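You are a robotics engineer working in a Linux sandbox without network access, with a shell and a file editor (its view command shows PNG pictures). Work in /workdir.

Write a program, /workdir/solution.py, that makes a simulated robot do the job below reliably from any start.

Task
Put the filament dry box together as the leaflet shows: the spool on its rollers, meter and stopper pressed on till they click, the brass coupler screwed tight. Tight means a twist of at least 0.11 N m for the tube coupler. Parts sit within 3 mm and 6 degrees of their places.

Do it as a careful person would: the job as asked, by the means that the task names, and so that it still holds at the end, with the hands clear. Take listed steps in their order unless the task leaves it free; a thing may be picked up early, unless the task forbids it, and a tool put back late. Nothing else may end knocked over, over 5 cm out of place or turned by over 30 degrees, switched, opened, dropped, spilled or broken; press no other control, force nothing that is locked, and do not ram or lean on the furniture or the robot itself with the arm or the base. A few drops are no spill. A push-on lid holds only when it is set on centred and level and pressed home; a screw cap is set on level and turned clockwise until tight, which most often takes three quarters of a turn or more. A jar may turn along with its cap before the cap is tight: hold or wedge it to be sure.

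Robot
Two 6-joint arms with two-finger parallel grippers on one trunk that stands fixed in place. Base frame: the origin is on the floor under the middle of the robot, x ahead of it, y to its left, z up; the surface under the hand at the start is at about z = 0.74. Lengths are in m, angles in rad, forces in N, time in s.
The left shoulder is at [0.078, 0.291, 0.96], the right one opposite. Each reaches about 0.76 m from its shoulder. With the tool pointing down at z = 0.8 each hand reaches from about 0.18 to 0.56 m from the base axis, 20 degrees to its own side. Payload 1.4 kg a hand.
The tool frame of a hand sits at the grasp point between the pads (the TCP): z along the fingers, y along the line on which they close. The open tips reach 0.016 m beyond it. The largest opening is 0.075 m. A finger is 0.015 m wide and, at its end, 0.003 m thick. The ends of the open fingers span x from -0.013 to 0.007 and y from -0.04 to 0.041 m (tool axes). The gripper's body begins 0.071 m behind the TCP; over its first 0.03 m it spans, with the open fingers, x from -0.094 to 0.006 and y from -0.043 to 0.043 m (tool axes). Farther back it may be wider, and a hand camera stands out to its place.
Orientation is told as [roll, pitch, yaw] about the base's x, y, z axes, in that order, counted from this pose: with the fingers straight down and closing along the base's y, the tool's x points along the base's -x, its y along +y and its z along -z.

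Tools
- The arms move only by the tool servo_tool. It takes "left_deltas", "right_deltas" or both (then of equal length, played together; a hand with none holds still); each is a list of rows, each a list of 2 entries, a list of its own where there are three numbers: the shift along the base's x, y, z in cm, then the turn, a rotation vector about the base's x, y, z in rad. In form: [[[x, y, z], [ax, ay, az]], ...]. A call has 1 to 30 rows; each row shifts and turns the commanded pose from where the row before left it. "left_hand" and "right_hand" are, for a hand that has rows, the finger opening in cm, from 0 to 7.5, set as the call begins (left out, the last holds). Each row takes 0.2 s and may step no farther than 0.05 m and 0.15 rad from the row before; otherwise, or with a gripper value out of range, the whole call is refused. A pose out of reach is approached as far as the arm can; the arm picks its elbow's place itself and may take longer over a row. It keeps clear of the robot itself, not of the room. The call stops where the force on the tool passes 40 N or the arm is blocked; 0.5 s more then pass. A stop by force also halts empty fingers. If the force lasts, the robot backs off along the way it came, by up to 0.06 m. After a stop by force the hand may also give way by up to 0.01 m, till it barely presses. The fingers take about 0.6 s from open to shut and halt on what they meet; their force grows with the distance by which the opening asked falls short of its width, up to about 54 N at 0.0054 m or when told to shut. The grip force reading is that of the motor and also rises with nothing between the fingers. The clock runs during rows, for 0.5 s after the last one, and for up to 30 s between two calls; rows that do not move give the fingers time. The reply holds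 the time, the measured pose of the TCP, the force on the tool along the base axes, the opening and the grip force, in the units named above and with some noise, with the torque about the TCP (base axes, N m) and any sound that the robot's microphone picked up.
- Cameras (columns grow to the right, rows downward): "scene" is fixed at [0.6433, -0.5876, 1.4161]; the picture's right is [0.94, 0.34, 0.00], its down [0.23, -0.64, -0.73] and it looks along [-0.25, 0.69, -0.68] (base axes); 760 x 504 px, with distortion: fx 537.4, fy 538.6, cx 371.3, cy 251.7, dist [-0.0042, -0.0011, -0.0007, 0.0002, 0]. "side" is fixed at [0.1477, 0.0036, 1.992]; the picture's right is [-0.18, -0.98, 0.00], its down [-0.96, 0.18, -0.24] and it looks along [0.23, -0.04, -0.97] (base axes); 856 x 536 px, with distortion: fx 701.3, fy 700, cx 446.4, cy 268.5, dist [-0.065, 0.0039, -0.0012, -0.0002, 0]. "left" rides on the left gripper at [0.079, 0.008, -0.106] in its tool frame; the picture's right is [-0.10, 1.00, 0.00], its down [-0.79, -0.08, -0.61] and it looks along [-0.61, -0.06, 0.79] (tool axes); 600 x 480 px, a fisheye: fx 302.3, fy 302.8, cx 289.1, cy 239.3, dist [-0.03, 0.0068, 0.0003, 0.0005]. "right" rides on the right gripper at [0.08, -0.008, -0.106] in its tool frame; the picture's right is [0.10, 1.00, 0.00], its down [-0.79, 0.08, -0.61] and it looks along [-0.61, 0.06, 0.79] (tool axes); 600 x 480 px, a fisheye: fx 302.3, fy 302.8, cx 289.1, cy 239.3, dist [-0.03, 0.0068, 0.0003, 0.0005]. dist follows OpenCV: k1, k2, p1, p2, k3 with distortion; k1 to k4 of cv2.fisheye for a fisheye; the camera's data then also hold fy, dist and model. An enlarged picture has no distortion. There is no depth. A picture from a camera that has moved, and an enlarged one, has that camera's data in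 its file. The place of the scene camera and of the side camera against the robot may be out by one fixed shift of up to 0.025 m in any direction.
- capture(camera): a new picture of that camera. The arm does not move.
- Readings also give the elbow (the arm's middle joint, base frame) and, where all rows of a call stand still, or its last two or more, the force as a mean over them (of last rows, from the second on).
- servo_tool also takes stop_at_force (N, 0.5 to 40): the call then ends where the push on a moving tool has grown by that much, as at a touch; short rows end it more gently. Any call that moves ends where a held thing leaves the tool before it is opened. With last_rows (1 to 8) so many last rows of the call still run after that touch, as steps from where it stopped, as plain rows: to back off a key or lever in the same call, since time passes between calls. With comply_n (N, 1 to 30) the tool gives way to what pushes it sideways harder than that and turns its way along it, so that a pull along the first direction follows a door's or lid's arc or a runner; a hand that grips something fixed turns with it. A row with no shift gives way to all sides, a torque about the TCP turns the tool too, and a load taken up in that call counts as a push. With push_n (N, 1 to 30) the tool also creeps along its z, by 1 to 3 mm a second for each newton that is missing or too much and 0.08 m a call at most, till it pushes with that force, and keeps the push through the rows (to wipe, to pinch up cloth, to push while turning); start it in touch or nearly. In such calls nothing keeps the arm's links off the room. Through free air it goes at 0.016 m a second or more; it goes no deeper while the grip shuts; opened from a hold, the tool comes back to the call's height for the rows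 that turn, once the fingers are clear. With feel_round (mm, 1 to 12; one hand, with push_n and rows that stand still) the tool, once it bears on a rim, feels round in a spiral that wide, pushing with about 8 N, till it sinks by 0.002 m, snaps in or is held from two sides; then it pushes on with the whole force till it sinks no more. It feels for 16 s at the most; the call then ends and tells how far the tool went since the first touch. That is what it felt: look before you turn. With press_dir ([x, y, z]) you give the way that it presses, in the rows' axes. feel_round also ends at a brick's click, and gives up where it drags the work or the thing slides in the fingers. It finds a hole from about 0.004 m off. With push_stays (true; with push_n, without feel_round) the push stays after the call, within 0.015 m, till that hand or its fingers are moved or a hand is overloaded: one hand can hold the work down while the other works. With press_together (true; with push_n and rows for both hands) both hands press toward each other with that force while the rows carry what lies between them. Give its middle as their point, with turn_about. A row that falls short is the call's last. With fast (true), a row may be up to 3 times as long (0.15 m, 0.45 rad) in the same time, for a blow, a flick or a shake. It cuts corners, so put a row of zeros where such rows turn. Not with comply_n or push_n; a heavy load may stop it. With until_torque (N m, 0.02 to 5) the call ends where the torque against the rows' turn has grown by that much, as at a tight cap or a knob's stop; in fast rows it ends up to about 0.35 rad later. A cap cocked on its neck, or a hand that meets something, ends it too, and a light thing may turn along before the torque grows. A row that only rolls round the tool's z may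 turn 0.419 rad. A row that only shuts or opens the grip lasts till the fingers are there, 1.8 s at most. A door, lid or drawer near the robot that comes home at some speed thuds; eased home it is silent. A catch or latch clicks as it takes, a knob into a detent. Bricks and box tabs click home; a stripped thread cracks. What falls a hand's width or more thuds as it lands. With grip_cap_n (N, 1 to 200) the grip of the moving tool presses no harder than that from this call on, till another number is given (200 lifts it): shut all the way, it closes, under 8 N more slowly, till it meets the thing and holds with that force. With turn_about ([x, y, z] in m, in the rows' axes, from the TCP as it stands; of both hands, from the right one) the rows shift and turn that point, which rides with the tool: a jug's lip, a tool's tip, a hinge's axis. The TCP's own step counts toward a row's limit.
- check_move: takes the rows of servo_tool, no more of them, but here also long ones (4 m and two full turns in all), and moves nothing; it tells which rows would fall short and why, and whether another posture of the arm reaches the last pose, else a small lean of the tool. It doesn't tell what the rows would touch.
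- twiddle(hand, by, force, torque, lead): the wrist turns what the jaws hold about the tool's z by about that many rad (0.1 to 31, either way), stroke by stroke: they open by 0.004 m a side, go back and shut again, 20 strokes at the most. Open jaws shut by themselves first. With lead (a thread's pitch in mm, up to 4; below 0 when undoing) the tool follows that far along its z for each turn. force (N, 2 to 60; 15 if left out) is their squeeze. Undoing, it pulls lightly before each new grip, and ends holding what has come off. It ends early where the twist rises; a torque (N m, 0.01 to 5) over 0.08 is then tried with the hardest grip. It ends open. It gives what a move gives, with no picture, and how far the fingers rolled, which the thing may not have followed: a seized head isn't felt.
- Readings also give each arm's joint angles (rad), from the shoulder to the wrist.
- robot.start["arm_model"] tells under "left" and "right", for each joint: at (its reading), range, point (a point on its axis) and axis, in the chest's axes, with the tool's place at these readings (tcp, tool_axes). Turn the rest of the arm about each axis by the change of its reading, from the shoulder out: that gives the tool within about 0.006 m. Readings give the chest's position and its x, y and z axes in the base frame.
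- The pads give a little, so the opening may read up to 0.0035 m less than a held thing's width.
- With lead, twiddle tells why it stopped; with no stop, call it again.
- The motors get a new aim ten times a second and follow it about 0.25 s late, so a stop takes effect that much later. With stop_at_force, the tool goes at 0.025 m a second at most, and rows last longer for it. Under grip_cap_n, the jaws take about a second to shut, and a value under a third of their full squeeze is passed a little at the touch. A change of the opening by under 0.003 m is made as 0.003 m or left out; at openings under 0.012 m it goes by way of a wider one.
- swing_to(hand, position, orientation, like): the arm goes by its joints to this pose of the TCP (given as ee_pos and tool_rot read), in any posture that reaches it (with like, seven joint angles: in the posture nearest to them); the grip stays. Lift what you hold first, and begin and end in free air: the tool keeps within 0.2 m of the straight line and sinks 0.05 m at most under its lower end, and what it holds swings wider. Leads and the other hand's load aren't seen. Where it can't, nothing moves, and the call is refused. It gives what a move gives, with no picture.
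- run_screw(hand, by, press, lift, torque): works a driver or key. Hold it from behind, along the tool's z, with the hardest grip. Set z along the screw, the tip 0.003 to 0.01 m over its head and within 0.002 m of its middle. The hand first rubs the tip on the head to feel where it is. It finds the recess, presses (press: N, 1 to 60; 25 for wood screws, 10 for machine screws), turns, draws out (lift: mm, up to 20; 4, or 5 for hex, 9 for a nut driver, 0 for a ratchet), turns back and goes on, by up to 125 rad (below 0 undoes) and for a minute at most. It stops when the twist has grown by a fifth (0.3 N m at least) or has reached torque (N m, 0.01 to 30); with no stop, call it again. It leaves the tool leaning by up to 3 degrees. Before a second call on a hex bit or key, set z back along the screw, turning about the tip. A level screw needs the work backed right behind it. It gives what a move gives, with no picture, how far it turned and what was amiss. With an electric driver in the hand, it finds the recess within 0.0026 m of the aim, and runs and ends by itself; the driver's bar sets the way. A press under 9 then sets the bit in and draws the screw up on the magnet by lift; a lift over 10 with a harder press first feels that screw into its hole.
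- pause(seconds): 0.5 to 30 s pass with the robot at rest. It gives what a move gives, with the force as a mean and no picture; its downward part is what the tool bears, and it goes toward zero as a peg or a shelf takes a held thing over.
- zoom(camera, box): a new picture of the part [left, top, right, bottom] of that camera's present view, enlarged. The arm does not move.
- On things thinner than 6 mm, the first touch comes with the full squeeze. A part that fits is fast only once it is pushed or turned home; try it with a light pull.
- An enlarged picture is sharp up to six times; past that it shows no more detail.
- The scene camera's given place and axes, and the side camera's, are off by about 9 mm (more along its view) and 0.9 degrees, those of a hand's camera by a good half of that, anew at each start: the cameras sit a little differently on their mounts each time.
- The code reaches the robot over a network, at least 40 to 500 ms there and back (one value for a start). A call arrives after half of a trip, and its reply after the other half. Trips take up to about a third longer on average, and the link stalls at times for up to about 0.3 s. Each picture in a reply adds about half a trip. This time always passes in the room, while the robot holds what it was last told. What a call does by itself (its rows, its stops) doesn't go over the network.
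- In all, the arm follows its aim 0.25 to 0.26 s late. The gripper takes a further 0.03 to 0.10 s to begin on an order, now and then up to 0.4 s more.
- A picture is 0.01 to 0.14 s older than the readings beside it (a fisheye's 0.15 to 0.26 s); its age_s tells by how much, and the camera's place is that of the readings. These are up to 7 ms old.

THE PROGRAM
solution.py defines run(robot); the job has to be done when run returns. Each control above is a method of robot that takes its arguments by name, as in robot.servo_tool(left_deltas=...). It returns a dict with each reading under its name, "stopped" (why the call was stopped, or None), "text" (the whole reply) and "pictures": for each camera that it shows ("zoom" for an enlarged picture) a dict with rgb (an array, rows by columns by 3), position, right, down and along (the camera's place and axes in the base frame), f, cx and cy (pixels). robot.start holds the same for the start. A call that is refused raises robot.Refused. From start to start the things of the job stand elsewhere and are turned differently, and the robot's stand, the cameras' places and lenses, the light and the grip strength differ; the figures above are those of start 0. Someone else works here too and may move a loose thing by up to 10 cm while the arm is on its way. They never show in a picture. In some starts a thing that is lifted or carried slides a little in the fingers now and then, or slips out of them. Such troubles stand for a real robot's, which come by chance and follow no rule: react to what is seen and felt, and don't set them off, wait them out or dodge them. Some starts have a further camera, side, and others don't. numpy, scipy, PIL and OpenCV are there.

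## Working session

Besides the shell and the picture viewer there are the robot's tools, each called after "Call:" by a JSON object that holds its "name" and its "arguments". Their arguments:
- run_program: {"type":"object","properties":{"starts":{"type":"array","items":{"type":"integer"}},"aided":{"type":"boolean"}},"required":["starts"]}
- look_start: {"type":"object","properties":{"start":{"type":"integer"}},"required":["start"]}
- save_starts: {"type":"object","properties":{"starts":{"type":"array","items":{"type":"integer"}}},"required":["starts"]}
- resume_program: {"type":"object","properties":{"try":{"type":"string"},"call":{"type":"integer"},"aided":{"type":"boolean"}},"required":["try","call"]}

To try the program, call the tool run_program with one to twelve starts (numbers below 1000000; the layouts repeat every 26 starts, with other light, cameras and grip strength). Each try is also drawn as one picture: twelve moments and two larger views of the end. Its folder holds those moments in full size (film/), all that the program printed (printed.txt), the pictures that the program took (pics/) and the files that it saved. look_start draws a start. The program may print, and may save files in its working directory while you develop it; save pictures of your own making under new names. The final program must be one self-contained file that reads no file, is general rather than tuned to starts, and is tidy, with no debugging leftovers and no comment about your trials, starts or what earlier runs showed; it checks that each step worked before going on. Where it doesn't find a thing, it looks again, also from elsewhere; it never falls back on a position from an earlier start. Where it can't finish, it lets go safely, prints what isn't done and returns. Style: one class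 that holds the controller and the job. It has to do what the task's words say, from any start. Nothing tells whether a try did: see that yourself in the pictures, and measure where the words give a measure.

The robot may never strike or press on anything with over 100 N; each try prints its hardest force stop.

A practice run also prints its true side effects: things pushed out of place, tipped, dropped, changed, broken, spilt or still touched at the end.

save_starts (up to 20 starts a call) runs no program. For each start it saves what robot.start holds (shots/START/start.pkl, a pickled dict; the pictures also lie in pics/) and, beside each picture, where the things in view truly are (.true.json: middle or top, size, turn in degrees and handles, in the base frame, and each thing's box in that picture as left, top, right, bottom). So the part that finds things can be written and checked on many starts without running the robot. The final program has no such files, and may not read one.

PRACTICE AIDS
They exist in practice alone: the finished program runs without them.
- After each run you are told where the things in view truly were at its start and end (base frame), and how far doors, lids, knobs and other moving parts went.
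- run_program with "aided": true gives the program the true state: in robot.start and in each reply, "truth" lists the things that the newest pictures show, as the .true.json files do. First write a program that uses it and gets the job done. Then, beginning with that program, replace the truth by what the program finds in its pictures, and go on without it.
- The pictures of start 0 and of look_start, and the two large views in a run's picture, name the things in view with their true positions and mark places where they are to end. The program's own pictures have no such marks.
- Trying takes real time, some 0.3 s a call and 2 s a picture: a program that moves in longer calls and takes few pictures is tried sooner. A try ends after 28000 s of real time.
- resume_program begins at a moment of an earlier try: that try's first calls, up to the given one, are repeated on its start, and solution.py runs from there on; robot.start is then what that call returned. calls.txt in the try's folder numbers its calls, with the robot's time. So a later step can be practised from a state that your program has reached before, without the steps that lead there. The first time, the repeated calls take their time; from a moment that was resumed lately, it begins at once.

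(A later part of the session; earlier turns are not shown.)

Call:
{"name": "run_program", "arguments": {"starts": [18,0,3,5,8,9,14,20,23,24], "aided": true}}

```text
start 18: the program ran to its end; ended at 859 s after 297 calls; force stops 0; side effects: none; picture: runs/041_start18/film.png
truly, at the start (base frame, m): roller base middle [0.402, 0.027, 0.76], turned 175.0 degrees; spool roller middle [0.351, -0.209, 0.756], turned -4.0 degrees; desiccant cartridge middle [0.261, -0.117, 0.775], turned 136.0 degrees; spool roller middle [0.235, -0.319, 0.754], turned -3.0 degrees; desiccant cartridge middle [0.246, 0.076, 0.775], turned 35.0 degrees; sample spool middle [0.423, -0.366, 0.8], turned 85.0 degrees; clear hood middle [0.376, 0.171, 0.829], turned -2.0 degrees; humidity meter middle [0.222, 0.158, 0.754], turned 165.0 degrees; outlet stopper middle [0.433, 0.237, 0.754], turned -61.0 degrees; tube coupler middle [0.222, 0.231, 0.755], turned 73.0 degrees; dry box kit board middle [0.345, -0.034, 0.743], turned -92.0 degrees; roller rest middle [0.264, -0.226, 0.752], turned -92.0 degrees; spool cradle middle [0.42, -0.236, 0.753], turned -92.0 degrees; folded blue t-shirt middle [0.355, 0.395, 0.771], turned -89.0 degrees; folded blue t-shirt middle [0.365, 0.399, 0.75], turned -91.0 degrees; dry box leaflet middle [0.678, -0.029, 0.873], turned -82.0 degrees
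truly, at the end (base frame, m): roller base middle [0.403, 0.028, 0.76], turned 174.0 degrees; spool roller middle [0.367, 0.032, 0.768], turned -6.0 degrees; desiccant cartridge middle [0.282, 0.071, 0.761], turned -6.0 degrees; spool roller middle [0.439, 0.025, 0.768], turned -6.0 degrees; desiccant cartridge middle [0.325, 0.036, 0.783], turned -5.0 degrees; sample spool middle [0.423, -0.366, 0.8], turned 85.0 degrees; clear hood middle [0.376, 0.171, 0.829], turned -2.0 degrees; humidity meter middle [0.222, 0.158, 0.754], turned 165.0 degrees; outlet stopper middle [0.433, 0.237, 0.754], turned -61.0 degrees; tube coupler middle [0.222, 0.231, 0.755], turned 73.0 degrees; folded blue t-shirt middle [0.355, 0.395, 0.771], turned -89.0 degrees; blue t-shirt middle [0.388, -0.553, 0.776], its own corners (two of the hem, then the upper outer ends) [[0.364, -0.581, 0.745], [0.375, -0.522, 0.745], [0.359, -0.463, 0.745], [0.433, -0.598, 0.745]], the middle of its top edge [0.402, -0.526, 0.804], 19% lying open; folded blue t-shirt middle [0.365, 0.399, 0.75], turned -91.0 degrees; shirt basket middle [0.38, -0.543, 0.77], turned -91.0 degrees; roller rest middle [0.264, -0.226, 0.752], turned -92.0 degrees; spool cradle middle [0.42, -0.236, 0.753], turned -92.0 degrees

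start 0: the program ran to its end; ended at 1778 s after 869 calls; force stops 0; side effects: none; picture: runs/041_start0/film.png
truly, at the start (base frame, m): roller base middle [0.49, -0.05, 0.76], turned -90.0 degrees; spool roller middle [0.379, -0.318, 0.756], turned -105.0 degrees; desiccant cartridge middle [0.601, -0.12, 0.775], turned -166.0 degrees; spool roller middle [0.384, -0.276, 0.759], turned -90.0 degrees; desiccant cartridge middle [0.413, 0.071, 0.775], turned -9.0 degrees; sample spool middle [0.54, -0.25, 0.809], turned -90.0 degrees; clear hood middle [0.485, 0.155, 0.829], turned 0.0 degrees; humidity meter middle [0.296, -0.262, 0.752], turned -25.0 degrees; outlet stopper middle [0.583, -0.058, 0.754], turned 7.0 degrees; tube coupler middle [0.363, -0.029, 0.755], turned -176.0 degrees; roller rest middle [0.384, -0.245, 0.752], turned -90.0 degrees; dry box kit board middle [0.46, -0.05, 0.743], turned -90.0 degrees; spool cradle middle [0.54, -0.25, 0.753], turned -90.0 degrees; folded blue t-shirt middle [0.455, 0.395, 0.771], turned -89.0 degrees; folded blue t-shirt middle [0.465, 0.399, 0.75], turned -91.0 degrees
truly, at the end (base frame, m): roller base middle [0.49, -0.046, 0.76], turned -92.0 degrees; spool roller middle [0.488, -0.083, 0.768], turned 88.0 degrees; desiccant cartridge middle [0.488, -0.125, 0.783], turned -92.0 degrees; spool roller middle [0.491, -0.01, 0.768], turned -92.0 degrees; desiccant cartridge middle [0.492, 0.031, 0.783], turned 88.0 degrees; sample spool middle [0.488, -0.046, 0.825], turned 88.0 degrees; clear hood middle [0.49, -0.045, 0.837], turned -92.0 degrees; humidity meter middle [0.492, 0.017, 0.905], turned -43.0 degrees; outlet stopper middle [0.466, -0.091, 0.905], turned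 101.0 degrees; tube coupler middle [0.364, -0.029, 0.755], turned -176.0 degrees; folded blue t-shirt middle [0.454, 0.402, 0.771], turned -89.0 degrees; blue t-shirt middle [0.488, -0.549, 0.777], its own corners (two of the hem, then the upper outer ends) [[0.464, -0.578, 0.745], [0.475, -0.519, 0.745], [0.458, -0.46, 0.745], [0.534, -0.595, 0.745]], the middle of its top edge [0.502, -0.522, 0.804], 19% lying open; shirt basket middle [0.48, -0.54, 0.77], turned -90.0 degrees; folded blue t-shirt middle [0.465, 0.4, 0.75], turned -91.0 degrees; roller rest middle [0.383, -0.255, 0.752], turned -78.0 degrees; spool cradle middle [0.544, -0.255, 0.753], turned -90.0 degrees

start 3: the program ran to its end; ended at 2041 s after 657 calls; force stops 0; side effects: none; picture: runs/041_start3/film.png
truly, at the start (base frame, m): roller base middle [0.506, 0.067, 0.76], turned 177.0 degrees; spool roller middle [0.375, -0.303, 0.753], turned -50.0 degrees; desiccant cartridge middle [0.431, -0.1, 0.775], turned 130.0 degrees; spool roller middle [0.352, -0.219, 0.758], turned 92.0 degrees; desiccant cartridge middle [0.363, 0.095, 0.775], turned -130.0 degrees; sample spool middle [0.441, -0.322, 0.791], turned 136.0 degrees; clear hood middle [0.474, 0.208, 0.829], turned -1.0 degrees; humidity meter middle [0.552, -0.052, 0.754], turned -154.0 degrees; outlet stopper middle [0.309, 0.048, 0.754], turned -5.0 degrees; tube coupler middle [0.397, 0.3, 0.752], turned 12.0 degrees; folded blue t-shirt middle [0.455, 0.445, 0.771], turned -89.0 degrees; blue t-shirt middle [0.487, -0.501, 0.777], its own corners (two of the hem, then the upper outer ends) [[0.464, -0.53, 0.745], [0.474, -0.471, 0.745], [0.458, -0.412, 0.745], [0.534, -0.546, 0.745]], the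 middle of its top edge [0.501, -0.475, 0.804], 19% lying open; folded blue t-shirt middle [0.465, 0.45, 0.75], turned -91.0 degrees; shirt basket middle [0.48, -0.492, 0.77], turned -90.0 degrees; dry box kit board middle [0.447, 0.003, 0.743], turned -91.0 degrees; roller rest middle [0.369, -0.191, 0.752], turned -91.0 degrees
truly, at the end (base frame, m): roller base middle [0.504, 0.068, 0.76], turned 177.0 degrees; spool roller middle [0.35, -0.319, 0.751], turned 123.0 degrees; desiccant cartridge middle [0.426, 0.073, 0.783], turned -2.0 degrees; spool roller middle [0.54, 0.067, 0.768], turned -3.0 degrees; desiccant cartridge middle [0.478, 0.069, 0.765], turned 137.0 degrees; sample spool middle [0.358, -0.076, 0.806], turned 35.0 degrees; clear hood middle [0.474, 0.208, 0.829], turned -1.0 degrees; humidity meter middle [0.552, -0.052, 0.754], turned -154.0 degrees; outlet stopper middle [0.309, 0.048, 0.754], turned -5.0 degrees; tube coupler middle [0.397, 0.3, 0.752], turned 12.0 degrees; folded blue t-shirt middle [0.455, 0.445, 0.771], turned -89.0 degrees; folded blue t-shirt middle [0.465, 0.45, 0.75], turned -91.0 degrees; blue t-shirt middle [0.487, -0.503, 0.776], its own corners (two of the hem, then the upper outer ends) [[0.464, -0.532, 0.745], [0.474, -0.473, 0.745], [0.457, -0.414, 0.745], [0.534, -0.548, 0.745]], the middle of its top edge [0.501, -0.477, 0.804], 19% lying open; shirt basket middle [0.48, -0.495, 0.77], turned -89.0 degrees; roller rest middle [0.367, -0.192, 0.752], turned -90.0 degrees

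start 5: the program ran to its end; ended at 2062 s after 646 calls; force stops 0; side effects: none; picture: runs/041_start5/film.png
truly, at the start (base frame, m): roller base middle [0.456, 0.033, 0.76], turned 12.0 degrees; spool roller middle [0.299, -0.294, 0.754], turned 42.0 degrees; desiccant cartridge middle [0.311, -0.078, 0.775], turned -109.0 degrees; spool roller middle [0.334, -0.226, 0.759], turned -88.0 degrees; desiccant cartridge middle [0.523, -0.09, 0.775], turned 101.0 degrees; sample spool middle [0.439, -0.247, 0.806], turned 125.0 degrees; clear hood middle [0.417, 0.233, 0.829], turned -19.0 degrees; humidity meter middle [0.282, 0.007, 0.754], turned 152.0 degrees; outlet stopper middle [0.282, 0.263, 0.754], turned -129.0 degrees; tube coupler middle [0.365, 0.121, 0.755], turned 14.0 degrees; roller rest middle [0.333, -0.195, 0.752], turned -88.0 degrees; dry box kit board middle [0.401, 0.003, 0.743], turned -88.0 degrees; spool cradle middle [0.489, -0.194, 0.753], turned -88.0 degrees; folded blue t-shirt middle [0.405, 0.445, 0.771], turned -89.0 degrees; folded blue t-shirt middle [0.415, 0.45, 0.75], turned -91.0 degrees
truly, at the end (base frame, m): roller base middle [0.455, 0.034, 0.76], turned 11.0 degrees; spool roller middle [0.419, 0.027, 0.768], turned 11.0 degrees; desiccant cartridge middle [0.378, 0.017, 0.783], turned -168.0 degrees; spool roller middle [0.49, 0.042, 0.768], turned -168.0 degrees; desiccant cartridge middle [0.51, -0.05, 0.771], turned 169.0 degrees; sample spool middle [0.439, -0.247, 0.806], turned 125.0 degrees; clear hood middle [0.417, 0.233, 0.829], turned -19.0 degrees; humidity meter middle [0.282, 0.007, 0.754], turned 152.0 degrees; outlet stopper middle [0.282, 0.263, 0.754], turned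 -129.0 degrees; tube coupler middle [0.365, 0.121, 0.755], turned 14.0 degrees; folded blue t-shirt middle [0.405, 0.445, 0.771], turned -89.0 degrees; blue t-shirt middle [0.438, -0.499, 0.777], its own corners (two of the hem, then the upper outer ends) [[0.414, -0.528, 0.745], [0.425, -0.469, 0.745], [0.408, -0.41, 0.745], [0.484, -0.545, 0.745]], the middle of its top edge [0.452, -0.472, 0.804], 19% lying open; folded blue t-shirt middle [0.415, 0.45, 0.75], turned -91.0 degrees; shirt basket middle [0.43, -0.49, 0.77], turned -90.0 degrees; roller rest middle [0.333, -0.195, 0.752], turned -88.0 degrees

start 8: the program ran to its end; ended at 1222 s after 415 calls; force stops 0; side effects: dry stopper on the floor; picture: runs/041_start8/film.png
truly, at the start (base frame, m): roller base middle [0.385, -0.045, 0.76], turned -88.0 degrees; spool roller middle [0.343, -0.349, 0.753], turned -151.0 degrees; desiccant cartridge middle [0.474, -0.018, 0.775], turned -100.0 degrees; spool roller middle [0.278, -0.387, 0.751], turned 101.0 degrees; desiccant cartridge middle [0.537, -0.189, 0.762], turned 172.0 degrees; sample spool middle [0.433, -0.364, 0.8], turned -79.0 degrees; clear hood middle [0.352, 0.199, 0.829], turned -175.0 degrees; humidity meter middle [0.195, -0.172, 0.752], turned -43.0 degrees; outlet stopper middle [0.184, 0.027, 0.748], turned 101.0 degrees; tube coupler middle [0.219, 0.211, 0.755], turned -39.0 degrees; roller rest middle [0.284, -0.243, 0.752], turned -88.0 degrees; spool cradle middle [0.44, -0.244, 0.753], turned -88.0 degrees; dry box kit board middle [0.355, -0.046, 0.743], turned -88.0 degrees; folded blue t-shirt middle [0.355, 0.395, 0.771], turned -89.0 degrees; folded blue t-shirt middle [0.365, 0.399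, 0.75], turned -91.0 degrees; dry box leaflet middle [0.676, -0.023, 0.873], turned -98.0 degrees
truly, at the end (base frame, m): roller base middle [0.385, -0.045, 0.76], turned -88.0 degrees; spool roller middle [0.343, -0.349, 0.753], turned -151.0 degrees; desiccant cartridge middle [0.474, -0.018, 0.775], turned -100.0 degrees; spool roller middle [0.278, -0.387, 0.751], turned 101.0 degrees; desiccant cartridge middle [0.537, -0.189, 0.762], turned 172.0 degrees; sample spool middle [0.433, -0.364, 0.8], turned -79.0 degrees; clear hood middle [0.352, 0.199, 0.829], turned -175.0 degrees; humidity meter middle [0.261, 0.07, 0.754], turned 60.0 degrees; outlet stopper middle [0.48, -0.094, 0.009], turned 42.0 degrees; tube coupler middle [0.219, 0.211, 0.755], turned -39.0 degrees; blue t-shirt middle [0.388, -0.552, 0.776], its own corners (two of the hem, then the upper outer ends) [[0.364, -0.58, 0.745], [0.375, -0.521, 0.745], [0.359, -0.462, 0.745], [0.434, -0.598, 0.745]], the middle of its top edge [0.402, -0.526, 0.804], 19% lying open; folded blue t-shirt middle [0.355, 0.395, 0.771], turned -89.0 degrees; shirt basket middle [0.38, -0.543, 0.77], turned -90.0 degrees; folded blue t-shirt middle [0.365, 0.399, 0.75], turned -91.0 degrees; roller rest middle [0.284, -0.244, 0.752], turned -88.0 degrees; spool cradle middle [0.44, -0.244, 0.753], turned -88.0 degrees

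start 9: the program ran to its end; ended at 2217 s after 662 calls; force stops 0; side effects: none; picture: runs/041_start9/film.png
truly, at the start (base frame, m): roller base middle [0.563, 0.04, 0.76], turned -93.0 degrees; spool roller middle [0.434, -0.166, 0.759], turned -90.0 degrees; desiccant cartridge middle [0.655, -0.076, 0.775], turned -87.0 degrees; spool roller middle [0.435, -0.318, 0.75], turned 161.0 degrees; desiccant cartridge middle [0.423, -0.117, 0.775], turned -76.0 degrees; sample spool middle [0.58, -0.335, 0.795], turned -163.0 degrees; clear hood middle [0.52, 0.221, 0.829], turned -10.0 degrees; humidity meter middle [0.381, 0.063, 0.754], turned 11.0 degrees; outlet stopper middle [0.365, -0.018, 0.754], turned 45.0 degrees; tube coupler middle [0.365, 0.158, 0.755], turned 85.0 degrees; roller rest middle [0.434, -0.195, 0.752], turned -90.0 degrees; dry box kit board middle [0.51, 0.0, 0.743], turned -90.0 degrees; spool cradle middle [0.59, -0.2, 0.753], turned -90.0 degrees; folded blue t-shirt middle [0.505, 0.445, 0.771], turned -89.0 degrees; folded blue t-shirt middle [0.515, 0.449, 0.75], turned -91.0 degrees
truly, at the end (base frame, m): roller base middle [0.566, 0.041, 0.76], turned -93.0 degrees; spool roller middle [0.568, 0.077, 0.768], turned -93.0 degrees; desiccant cartridge middle [0.563, -0.036, 0.783], turned -93.0 degrees; spool roller middle [0.565, 0.006, 0.768], turned -93.0 degrees; desiccant cartridge middle [0.431, -0.079, 0.771], turned -81.0 degrees; sample spool middle [0.58, -0.335, 0.795], turned -163.0 degrees; clear hood middle [0.5, 0.229, 0.829], turned -4.0 degrees; humidity meter middle [0.381, 0.063, 0.754], turned 11.0 degrees; outlet stopper middle [0.365, -0.018, 0.754], turned 45.0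 degrees; tube coupler middle [0.365, 0.158, 0.755], turned 85.0 degrees; folded blue t-shirt middle [0.505, 0.445, 0.771], turned -89.0 degrees; folded blue t-shirt middle [0.515, 0.449, 0.75], turned -91.0 degrees; blue t-shirt middle [0.538, -0.502, 0.776], its own corners (two of the hem, then the upper outer ends) [[0.514, -0.53, 0.745], [0.525, -0.471, 0.745], [0.509, -0.412, 0.745], [0.584, -0.547, 0.745]], the middle of its top edge [0.552, -0.475, 0.804], 19% lying open; shirt basket middle [0.53, -0.492, 0.77], turned -90.0 degrees; roller rest middle [0.434, -0.195, 0.752], turned -90.0 degrees

start 14: the program ran to its end; ended at 1724 s after 741 calls; force stops 0; side effects: none; picture: runs/041_start14/film.png
truly, at the start (base frame, m): roller base middle [0.418, 0.008, 0.76], turned -175.0 degrees; spool roller middle [0.307, -0.29, 0.753], turned 6.0 degrees; desiccant cartridge middle [0.273, 0.072, 0.775], turned -26.0 degrees; spool roller middle [0.228, -0.264, 0.755], turned 159.0 degrees; desiccant cartridge middle [0.403, 0.106, 0.775], turned -29.0 degrees; sample spool middle [0.441, -0.197, 0.809], turned -89.0 degrees; clear hood middle [0.392, 0.231, 0.829], turned 10.0 degrees; humidity meter middle [0.199, 0.22, 0.753], turned -8.0 degrees; outlet stopper middle [0.218, 0.02, 0.754], turned 31.0 degrees; tube coupler middle [0.271, 0.125, 0.755], turned 80.0 degrees; roller rest middle [0.286, -0.194, 0.752], turned -89.0 degrees; dry box kit board middle [0.357, 0.001, 0.743], turned -89.0 degrees; spool cradle middle [0.441, -0.197, 0.753], turned -89.0 degrees; folded blue t-shirt middle [0.355, 0.445, 0.771], turned -89.0 degrees; folded blue t-shirt middle [0.365, 0.45, 0.75], turned -91.0 degrees; dry box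 leaflet middle [0.677, 0.069, 0.873], turned -85.0 degrees
truly, at the end (base frame, m): roller base middle [0.417, 0.008, 0.76], turned -174.0 degrees; spool roller middle [0.454, 0.01, 0.768], turned -174.0 degrees; desiccant cartridge middle [0.339, 0.001, 0.783], turned 6.0 degrees; spool roller middle [0.381, 0.004, 0.768], turned -174.0 degrees; desiccant cartridge middle [0.495, 0.014, 0.783], turned -175.0 degrees; sample spool middle [0.417, 0.007, 0.825], turned -174.0 degrees; clear hood middle [0.417, 0.008, 0.837], turned -174.0 degrees; humidity meter middle [0.479, 0.014, 0.905], turned -176.0 degrees; outlet stopper middle [0.369, 0.025, 0.905], turned 119.0 degrees; tube coupler middle [0.343, -0.016, 0.909], turned -77.0 degrees; folded blue t-shirt middle [0.359, 0.466, 0.771], turned -92.0 degrees; blue t-shirt middle [0.388, -0.499, 0.777], its own corners (two of the hem, then the upper outer ends) [[0.364, -0.528, 0.745], [0.375, -0.469, 0.745], [0.358, -0.41, 0.745], [0.434, -0.545, 0.745]], the middle of its top edge [0.402, -0.472, 0.804], 19% lying open; folded blue t-shirt middle [0.365, 0.451, 0.75], turned -91.0 degrees; shirt basket middle [0.38, -0.49, 0.77], turned -90.0 degrees; roller rest middle [0.284, -0.193, 0.752], turned -88.0 degrees; spool cradle middle [0.459, -0.186, 0.753], turned -97.0 degrees

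start 20: the program ran to its end; ended at 1163 s after 403 calls; force stops 0; side effects: dry stopper on the floor; picture: runs/041_start20/film.png
truly, at the start (base frame, m): roller base middle [0.48, -0.106, 0.76], turned -92.0 degrees; spool roller middle [0.369, -0.269, 0.759], turned -92.0 degrees; desiccant cartridge middle [0.35, 0.109, 0.775], turned -103.0 degrees; spool roller middle [0.354, -0.333, 0.758], turned 1.0 degrees; desiccant cartridge middle [0.362, -0.065, 0.775], turned 97.0 degrees; sample spool middle [0.511, -0.415, 0.802], turned 126.0 degrees; clear hood middle [0.512, 0.091, 0.829], turned 3.0 degrees; humidity meter middle [0.591, -0.175, 0.754], turned 176.0 degrees; outlet stopper middle [0.282, 0.002, 0.748], turned -91.0 degrees; tube coupler middle [0.323, 0.037, 0.755], turned 88.0 degrees; roller rest middle [0.368, -0.298, 0.752], turned -92.0 degrees; dry box kit board middle [0.45, -0.106, 0.743], turned -92.0 degrees; folded blue t-shirt middle [0.455, 0.345, 0.771], turned -89.0 degrees; blue t-shirt middle [0.488, -0.602, 0.776], its own corners (two of the hem, then the upper outer ends) [[0.464, -0.63, 0.745], [0.475, -0.571, 0.745], [0.459, -0.512, 0.745], [0.534, -0.647, 0.745]], the middle of its top edge [0.502, -0.576, 0.804], 19% lying open; shirt basket middle [0.48, -0.591, 0.77], turned -90.0 degrees; folded blue t-shirt middle [0.465, 0.349, 0.75], turned -91.0 degrees
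truly, at the end (base frame, m): roller base middle [0.48, -0.106, 0.76], turned -92.0 degrees; spool roller middle [0.369, -0.269, 0.759], turned -92.0 degrees; desiccant cartridge middle [0.35, 0.109, 0.775], turned -103.0 degrees; spool roller middle [0.354, -0.333, 0.758], turned 1.0 degrees; desiccant cartridge middle [0.362, -0.065, 0.775], turned 97.0 degrees; sample spool middle [0.511, -0.415, 0.802], turned 126.0 degrees; clear hood middle [0.512, 0.091, 0.829], turned 3.0 degrees; humidity meter middle [0.591, -0.175, 0.754], turned 176.0 degrees; outlet stopper middle [0.262, -0.207, 0.009], turned 41.0 degrees; tube coupler middle [0.323, 0.037, 0.755], turned 88.0 degrees; blue t-shirt middle [0.488, -0.602, 0.776], its own corners (two of the hem, then the upper outer ends) [[0.464, -0.63, 0.745], [0.475, -0.571, 0.745], [0.459, -0.512, 0.745], [0.534, -0.647, 0.745]], the middle of its top edge [0.502, -0.576, 0.804], 19% lying open; roller rest middle [0.368, -0.298, 0.752], turned -92.0 degrees; shirt basket middle [0.48, -0.591, 0.77], turned -90.0 degrees; folded blue t-shirt middle [0.455, 0.345, 0.771], turned -89.0 degrees; folded blue t-shirt middle [0.465, 0.349, 0.75], turned -91.0 degrees; spool cradle middle [0.526, -0.291, 0.753], turned -96.0 degrees

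start 23: the program ran to its end; ended at 1661 s after 546 calls; force stops 0; side effects: none; picture: runs/041_start23/film.png
truly, at the start (base frame, m): roller base middle [0.39, -0.061, 0.76], turned -91.0 degrees; spool roller middle [0.417, -0.367, 0.75], turned -80.0 degrees; desiccant cartridge middle [0.489, -0.076, 0.775], turned -81.0 degrees; spool roller middle [0.288, -0.326, 0.756], turned 70.0 degrees; desiccant cartridge middle [0.226, 0.114, 0.775], turned -66.0 degrees; sample spool middle [0.437, -0.262, 0.809], turned -91.0 degrees; clear hood middle [0.411, 0.138, 0.829], turned -162.0 degrees; humidity meter middle [0.226, 0.005, 0.754], turned 9.0 degrees; outlet stopper middle [0.195, -0.201, 0.748], turned -89.0 degrees; tube coupler middle [0.237, 0.197, 0.755], turned 130.0 degrees; dry box kit board middle [0.36, -0.06, 0.743], turned -91.0 degrees; roller rest middle [0.281, -0.254, 0.752], turned -91.0 degrees; spool cradle middle [0.437, -0.262, 0.753], turned -91.0 degrees; folded blue t-shirt middle [0.355, 0.395, 0.771], turned -89.0 degrees; folded blue t-shirt middle [0.365, 0.4, 0.75], turned -91.0 degrees; dry box leaflet middle [0.644, -0.132, 0.873], turned -90.0 degrees
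truly, at the end (base frame, m): roller base middle [0.391, -0.061, 0.76], turned -91.0 degrees; spool roller middle [0.392, -0.024, 0.768], turned -91.0 degrees; desiccant cartridge middle [0.523, -0.065, 0.755], turned 0.0 degrees; spool roller middle [0.391, -0.096, 0.768], turned 89.0 degrees; desiccant cartridge middle [0.226, 0.114, 0.775], turned -66.0 degrees; sample spool middle [0.251, -0.126, 0.768], turned -125.0 degrees; clear hood middle [0.411, 0.138, 0.829], turned -162.0 degrees; humidity meter middle [0.272, -0.047, 0.767], turned -13.0 degrees; outlet stopper middle [0.195, -0.201, 0.748], turned -89.0 degrees; tube coupler middle [0.237, 0.197, 0.755], turned 130.0 degrees; blue t-shirt middle [0.388, -0.55, 0.777], its own corners (two of the hem, then the upper outer ends) [[0.364, -0.578, 0.745], [0.375, -0.519, 0.745], [0.359, -0.46, 0.745], [0.434, -0.595, 0.745]], the middle of its top edge [0.402, -0.523, 0.804], 19% lying open; folded blue t-shirt middle [0.355, 0.395, 0.771], turned -89.0 degrees; shirt basket middle [0.38, -0.54, 0.77], turned -90.0 degrees; folded blue t-shirt middle [0.365, 0.4, 0.75], turned -91.0 degrees; roller rest middle [0.278, -0.279, 0.752], turned -92.0 degrees; spool cradle middle [0.437, -0.262, 0.753], turned -91.0 degrees

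start 24: the program ran to its end; ended at 1607 s after 835 calls; force stops 0; side effects: none; picture: runs/041_start24/film.png
truly, at the start (base frame, m): roller base middle [0.486, -0.096, 0.76], turned -89.0 degrees; spool roller middle [0.349, -0.379, 0.754], turned -11.0 degrees; desiccant cartridge middle [0.583, -0.195, 0.775], turned -86.0 degrees; spool roller middle [0.456, -0.325, 0.756], turned 98.0 degrees; desiccant cartridge middle [0.378, -0.149, 0.775], turned 7.0 degrees; sample spool middle [0.538, -0.295, 0.809], turned -89.0 degrees; clear hood middle [0.515, 0.112, 0.829], turned 160.0 degrees; humidity meter middle [0.594, -0.077, 0.754], turned -95.0 degrees; outlet stopper middle [0.361, 0.102, 0.754], turned -73.0 degrees; tube coupler middle [0.293, 0.119, 0.752], turned 135.0 degrees; roller rest middle [0.382, -0.292, 0.752], turned -89.0 degrees; dry box kit board middle [0.456, -0.096, 0.743], turned -89.0 degrees; spool cradle middle [0.538, -0.295, 0.753], turned -89.0 degrees; folded blue t-shirt middle [0.455, 0.345, 0.771], turned -89.0 degrees; folded blue t-shirt middle [0.465, 0.349, 0.75], turned -91.0 degrees
truly, at the end (base frame, m): roller base middle [0.49, -0.093, 0.76], turned -88.0 degrees; spool roller middle [0.488, -0.056, 0.768], turned -88.0 degrees; desiccant cartridge middle [0.488, -0.015, 0.783], turned -88.0 degrees; spool roller middle [0.491, -0.129, 0.768], turned 92.0 degrees; desiccant cartridge middle [0.493, -0.171, 0.783], turned -88.0 degrees; sample spool middle [0.491, -0.093, 0.825], turned 92.0 degrees; clear hood middle [0.49, -0.092, 0.837], turned 92.0 degrees; humidity meter middle [0.492, -0.154, 0.905], turned 92.0 degrees; outlet stopper middle [0.51, -0.045, 0.905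], turned 73.0 degrees; tube coupler middle [0.471, -0.016, 0.909], turned 147.0 degrees; folded blue t-shirt middle [0.455, 0.345, 0.771], turned -89.0 degrees; blue t-shirt middle [0.488, -0.599, 0.777], its own corners (two of the hem, then the upper outer ends) [[0.464, -0.628, 0.745], [0.475, -0.569, 0.745], [0.458, -0.51, 0.745], [0.534, -0.645, 0.745]], the middle of its top edge [0.502, -0.572, 0.804], 19% lying open; shirt basket middle [0.48, -0.59, 0.77], turned -90.0 degrees; folded blue t-shirt middle [0.465, 0.349, 0.75], turned -91.0 degrees; roller rest middle [0.365, -0.274, 0.752], turned -91.0 degrees; spool cradle middle [0.54, -0.295, 0.753], turned -89.0 degrees
```

```bash
cd /workdir; cp bak/final_040.py solution.py; for s in 18 5 9 23 3; do echo "== $s"; grep -E "DROP|found|TAKE|Trying|Giving|STRAY|Error" runs/041_start$s/log.txt | grep -v "was let fall" | sed 's/Trying again: /  T: /; s/z-axis //; s/\[\([0-9]*\) [0-9]*s\] /\1 /' | cut -c1-150 | awk '/DROP cartridge/{p=1} p' | awk '{k=$0; sub(/^[0-9]+ /,"",k); if(c[k]++<2) print}' | head -16; done
```

```text
== 18
166 DROP cartridge 1 [305.  30. 836.]
    STRAY hood 0.28 0.79
    STRAY cartridge 2 0.28 2.30
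175   found [243.8  86.6 776.7] [0.01, 0.01, 1.0] [([0.287, 0.068, 0.769], 90), ([0.238, 0.086, 0.775], 0)]
175 TAKE cartridge 1 left cost 0.33 width 22 tilt 10 to base
  T: the cartridge 2 can't be grasped as it seems to lie.
231   found [287.1  72.2 762.2] [-0.01, 1.0, 0.01] [([0.282, 0.071, 0.761], 91), ([0.325, 0.036, 0.783], 0)]
  T: the cartridge 2 can't be grasped as it seems to lie.
    STRAY hood 0.26 0.24
239   found [287.4  72.3 763.5] [-0.01, 1.0, -0.01] [([0.282, 0.071, 0.761], 91), ([0.325, 0.036, 0.783], 0)]
247   found [288.2  71.3 759.7] [-0.0, 1.0, -0.05] [([0.282, 0.071, 0.761], 91), ([0.325, 0.036, 0.783], 0)]
    STRAY hood 0.21 0.21
255   found [287.1  72.2 760.3] [0.0, 1.0, -0.05] [([0.282, 0.071, 0.761], 91), ([0.325, 0.036, 0.783], 0)]
    STRAY spool 0.26 0.71
263   found [286.5  72.3 764.4] [-0.01, 1.0, 0.0] [([0.282, 0.071, 0.761], 91), ([0.325, 0.036, 0.783], 0)]
    STRAY hood 0.09 0.23
== 5
184 DROP cartridge 1 [306. -72. 811.]
    STRAY cartridge 2 0.25 0.24
193   found [301.8 -72.9 779.8] [-0.0, 0.02, 1.0] [([0.307, -0.075, 0.775], 0), ([0.524, -0.094, 0.775], 0)]
193 TAKE cartridge 1 left cost 0.02 width 22 tilt 1 to base
240 TAKE cartridge 2 left cost 1.66 width 50 tilt 40 to base
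253 DROP cartridge 2 [522.   4. 824.]
    STRAY stopper 0.05 1.19
  T: the cartridge 2 was not found.
    STRAY hood 0.28 1.66
  T: the cartridge 2 was not found.
    STRAY hood 0.13 0.29
    STRAY hood 0.14 1.04
    STRAY hood 0.22 0.68
    STRAY hood 0.17 1.53
    STRAY hood 0.14 0.17
    STRAY hood 0.18 1.25
== 9
159 DROP cartridge 1 [504. -64. 823.]
    STRAY hood 0.20 0.23
    STRAY hood 0.19 0.76
    STRAY hood 0.23 2.04
    STRAY spool 0.28 1.40
203   found [648.  -56.2 795.8] [0.01, 0.02, 1.0] [([0.655, -0.076, 0.775], 0), ([0.431, -0.079, 0.771], 90)]
203 TAKE cartridge 1 right cost 1.99 width 22 tilt 49 to base
  T: the cartridge 1 was missed by the fingers.
    STRAY spool 0.17 0.30
    STRAY spool 0.23 1.43
    STRAY cartridge 2 0.26 2.53
235   found [654.5 -64.  775.9] [-0.02, -0.02, 1.0] [([0.655, -0.076, 0.775], 0), ([0.431, -0.079, 0.771], 90)]
235 TAKE cartridge 1 right cost 2.31 width 22 tilt 41 to base
271 TAKE hood left cost 6.73 width 14 tilt 15 to board
286 DROP hood [506. 232. 857.]
    STRAY cartridge 2 0.02 0.66
== 23
159 DROP cartridge 1 [ 480. -101.  829.]
168   found [512.  -74.9 754.7] [0.07, 1.0, 0.03] [([0.523, -0.065, 0.755], 90), ([0.226, 0.114, 0.775], 0)]
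168 TAKE spool right cost 5.80 width 44 tilt 3 to board
181 DROP spool [ 350. -187.  853.]
223   found [ 240.3 -133.7  768.4] [-0.0, -0.01, 1.0] [([0.251, -0.126, 0.768], 90)]
223 TAKE meter right cost 5.71 width 41 tilt 2 to board
237 DROP meter [258. -60. 814.]
    STRAY hood 0.21 2.06
  T: the meter was not found.
    STRAY hood 0.28 1.70
    STRAY hood 0.27 2.43
    STRAY coupler 0.28 2.44
    STRAY spool 0.27 1.79
  T: the meter was not found.
    STRAY hood 0.28 1.65
    STRAY hood 0.19 0.84
== 3
268 DROP cartridge 1 [441. -43. 882.]
279   found [438.8 -33.8 779.8] [-0.04, -0.03, 1.0] [([0.444, -0.042, 0.775], 0), ([0.363, 0.095, 0.775], 0)]
279 TAKE cartridge 1 left cost 0.28 width 22 tilt 3 to base
320 TAKE cartridge 2 left cost 0.73 width 50 tilt 30 to base
333 DROP cartridge 2 [555.  93. 869.]
    STRAY hood 0.21 1.45
    STRAY hood 0.19 1.59
    STRAY hood 0.16 1.74
    STRAY coupler 0.20 1.49
  T: the cartridge 2 was not found.
    STRAY hood 0.19 1.20
    STRAY hood 0.27 1.16
    STRAY hood 0.24 1.71
  T: the cartridge 2 was not found.
    STRAY hood 0.11 0.98
431   found [464.6  78.7 764.5] [0.04, 1.0, 0.06] [([0.426, 0.073, 0.783], 0), ([0.478, 0.069, 0.765], 90)]
```

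```bash
cd /workdir; ls; ls bak | tail -30; cmp solution.py bak/final_040.py && echo same; wc -l src/*; ls runs | tail -30
```

```text
bak
dev
pics
runs
shots
solution.py
src
start0
states
tmp
final_038.py
final_040.py
sol_dev.py
sol_drops.py
sol_probe2.py
sol_probe_screw.py
sol_topple.py
sol_topple2.py
src_029
src_030
src_031
src_032
src_033
src_034
src_035
src_036
src_037
src_038
src_039
src_040
src_041
src_2234
src_s10a
src_s5a
src_s6a
src_s7a
src_s8a
src_s9a
same
   145 src/a_geometry.py
   253 src/b_fit.py
    86 src/c_models.py
   218 src/d_arms.py
   177 src/e_kinds.py
   186 src/f_search.py
   353 src/g_control.py
   254 src/h_survey.py
   335 src/i_hands.py
   284 src/j_job.py
  2291 total
039_start106
039_start110
039_start13
039_start14
039_start17
039_start19
039_start21
039_start22
040_start116
040_start117
040_start118
040_start119
040_start120
040_start121
040_start122
040_start123
040_start124
040_start125
040_start126
040_start127
041_start0
041_start14
041_start18
041_start20
041_start23
041_start24
041_start3
041_start5
041_start8
041_start9
```

```bash
cd /workdir; cat dev/build.sh dev/lg.sh dev/sum.sh
```

```text
#!/bin/sh
# build the self-contained program
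cat /workdir/src/[a-j]*.py > /workdir/tmp/final.py && python3 -c "
import ast;s=open('/workdir/tmp/final.py').read();ast.parse(s);print(len(s.split('\n')),'lines, widest',max(map(len,s.split('\n'))))"
#!/bin/bash
# part of a log: dev/lg.sh 032 29 first last [width]
awk -v a=$3 -v b=$4 '{ if (match($0,/^\[[0-9]+ /)) n=substr($0,2,RLENGTH-2)+0; if (n>=a && n<=b) print }' runs/$1_start$2/log.txt | cut -c1-${5:-170} | head -${N:-70}
#!/bin/bash
# summary of a run: dev/sum.sh 029 [starts]
r=$1; shift; for d in ${@:-$(ls -d runs/${r}_start* | sed 's/.*start//')}; do echo "== $d"; grep -E "TAKE|PRESS|Trying|FIND|INSPECT|Giving|Not done|MOVED|Traceback|Error|put together" runs/${r}_start$d/log.txt | sed -E 's/^\[([0-9]+) [0-9]+s\] +/\1 /; s/ cost ([0-9.]+)( width [0-9]+)? tilt / \1\//; s/TAKE //; s/ to (base|hood)//; s/ left/ L/; s/ right/ R/; s/Trying again: /!! /; s/ from \[\[.*//; s/INSPECT .*,.*/INSP*/; s/cartridge /car/; s/roller /rol/' | cut -c1-90 | uniq -c | sed -E 's/^ +1 //; s/^ +([0-9]+) /\1x /' | paste -sd'|' | cut -c1-${W:-1500}; done
```

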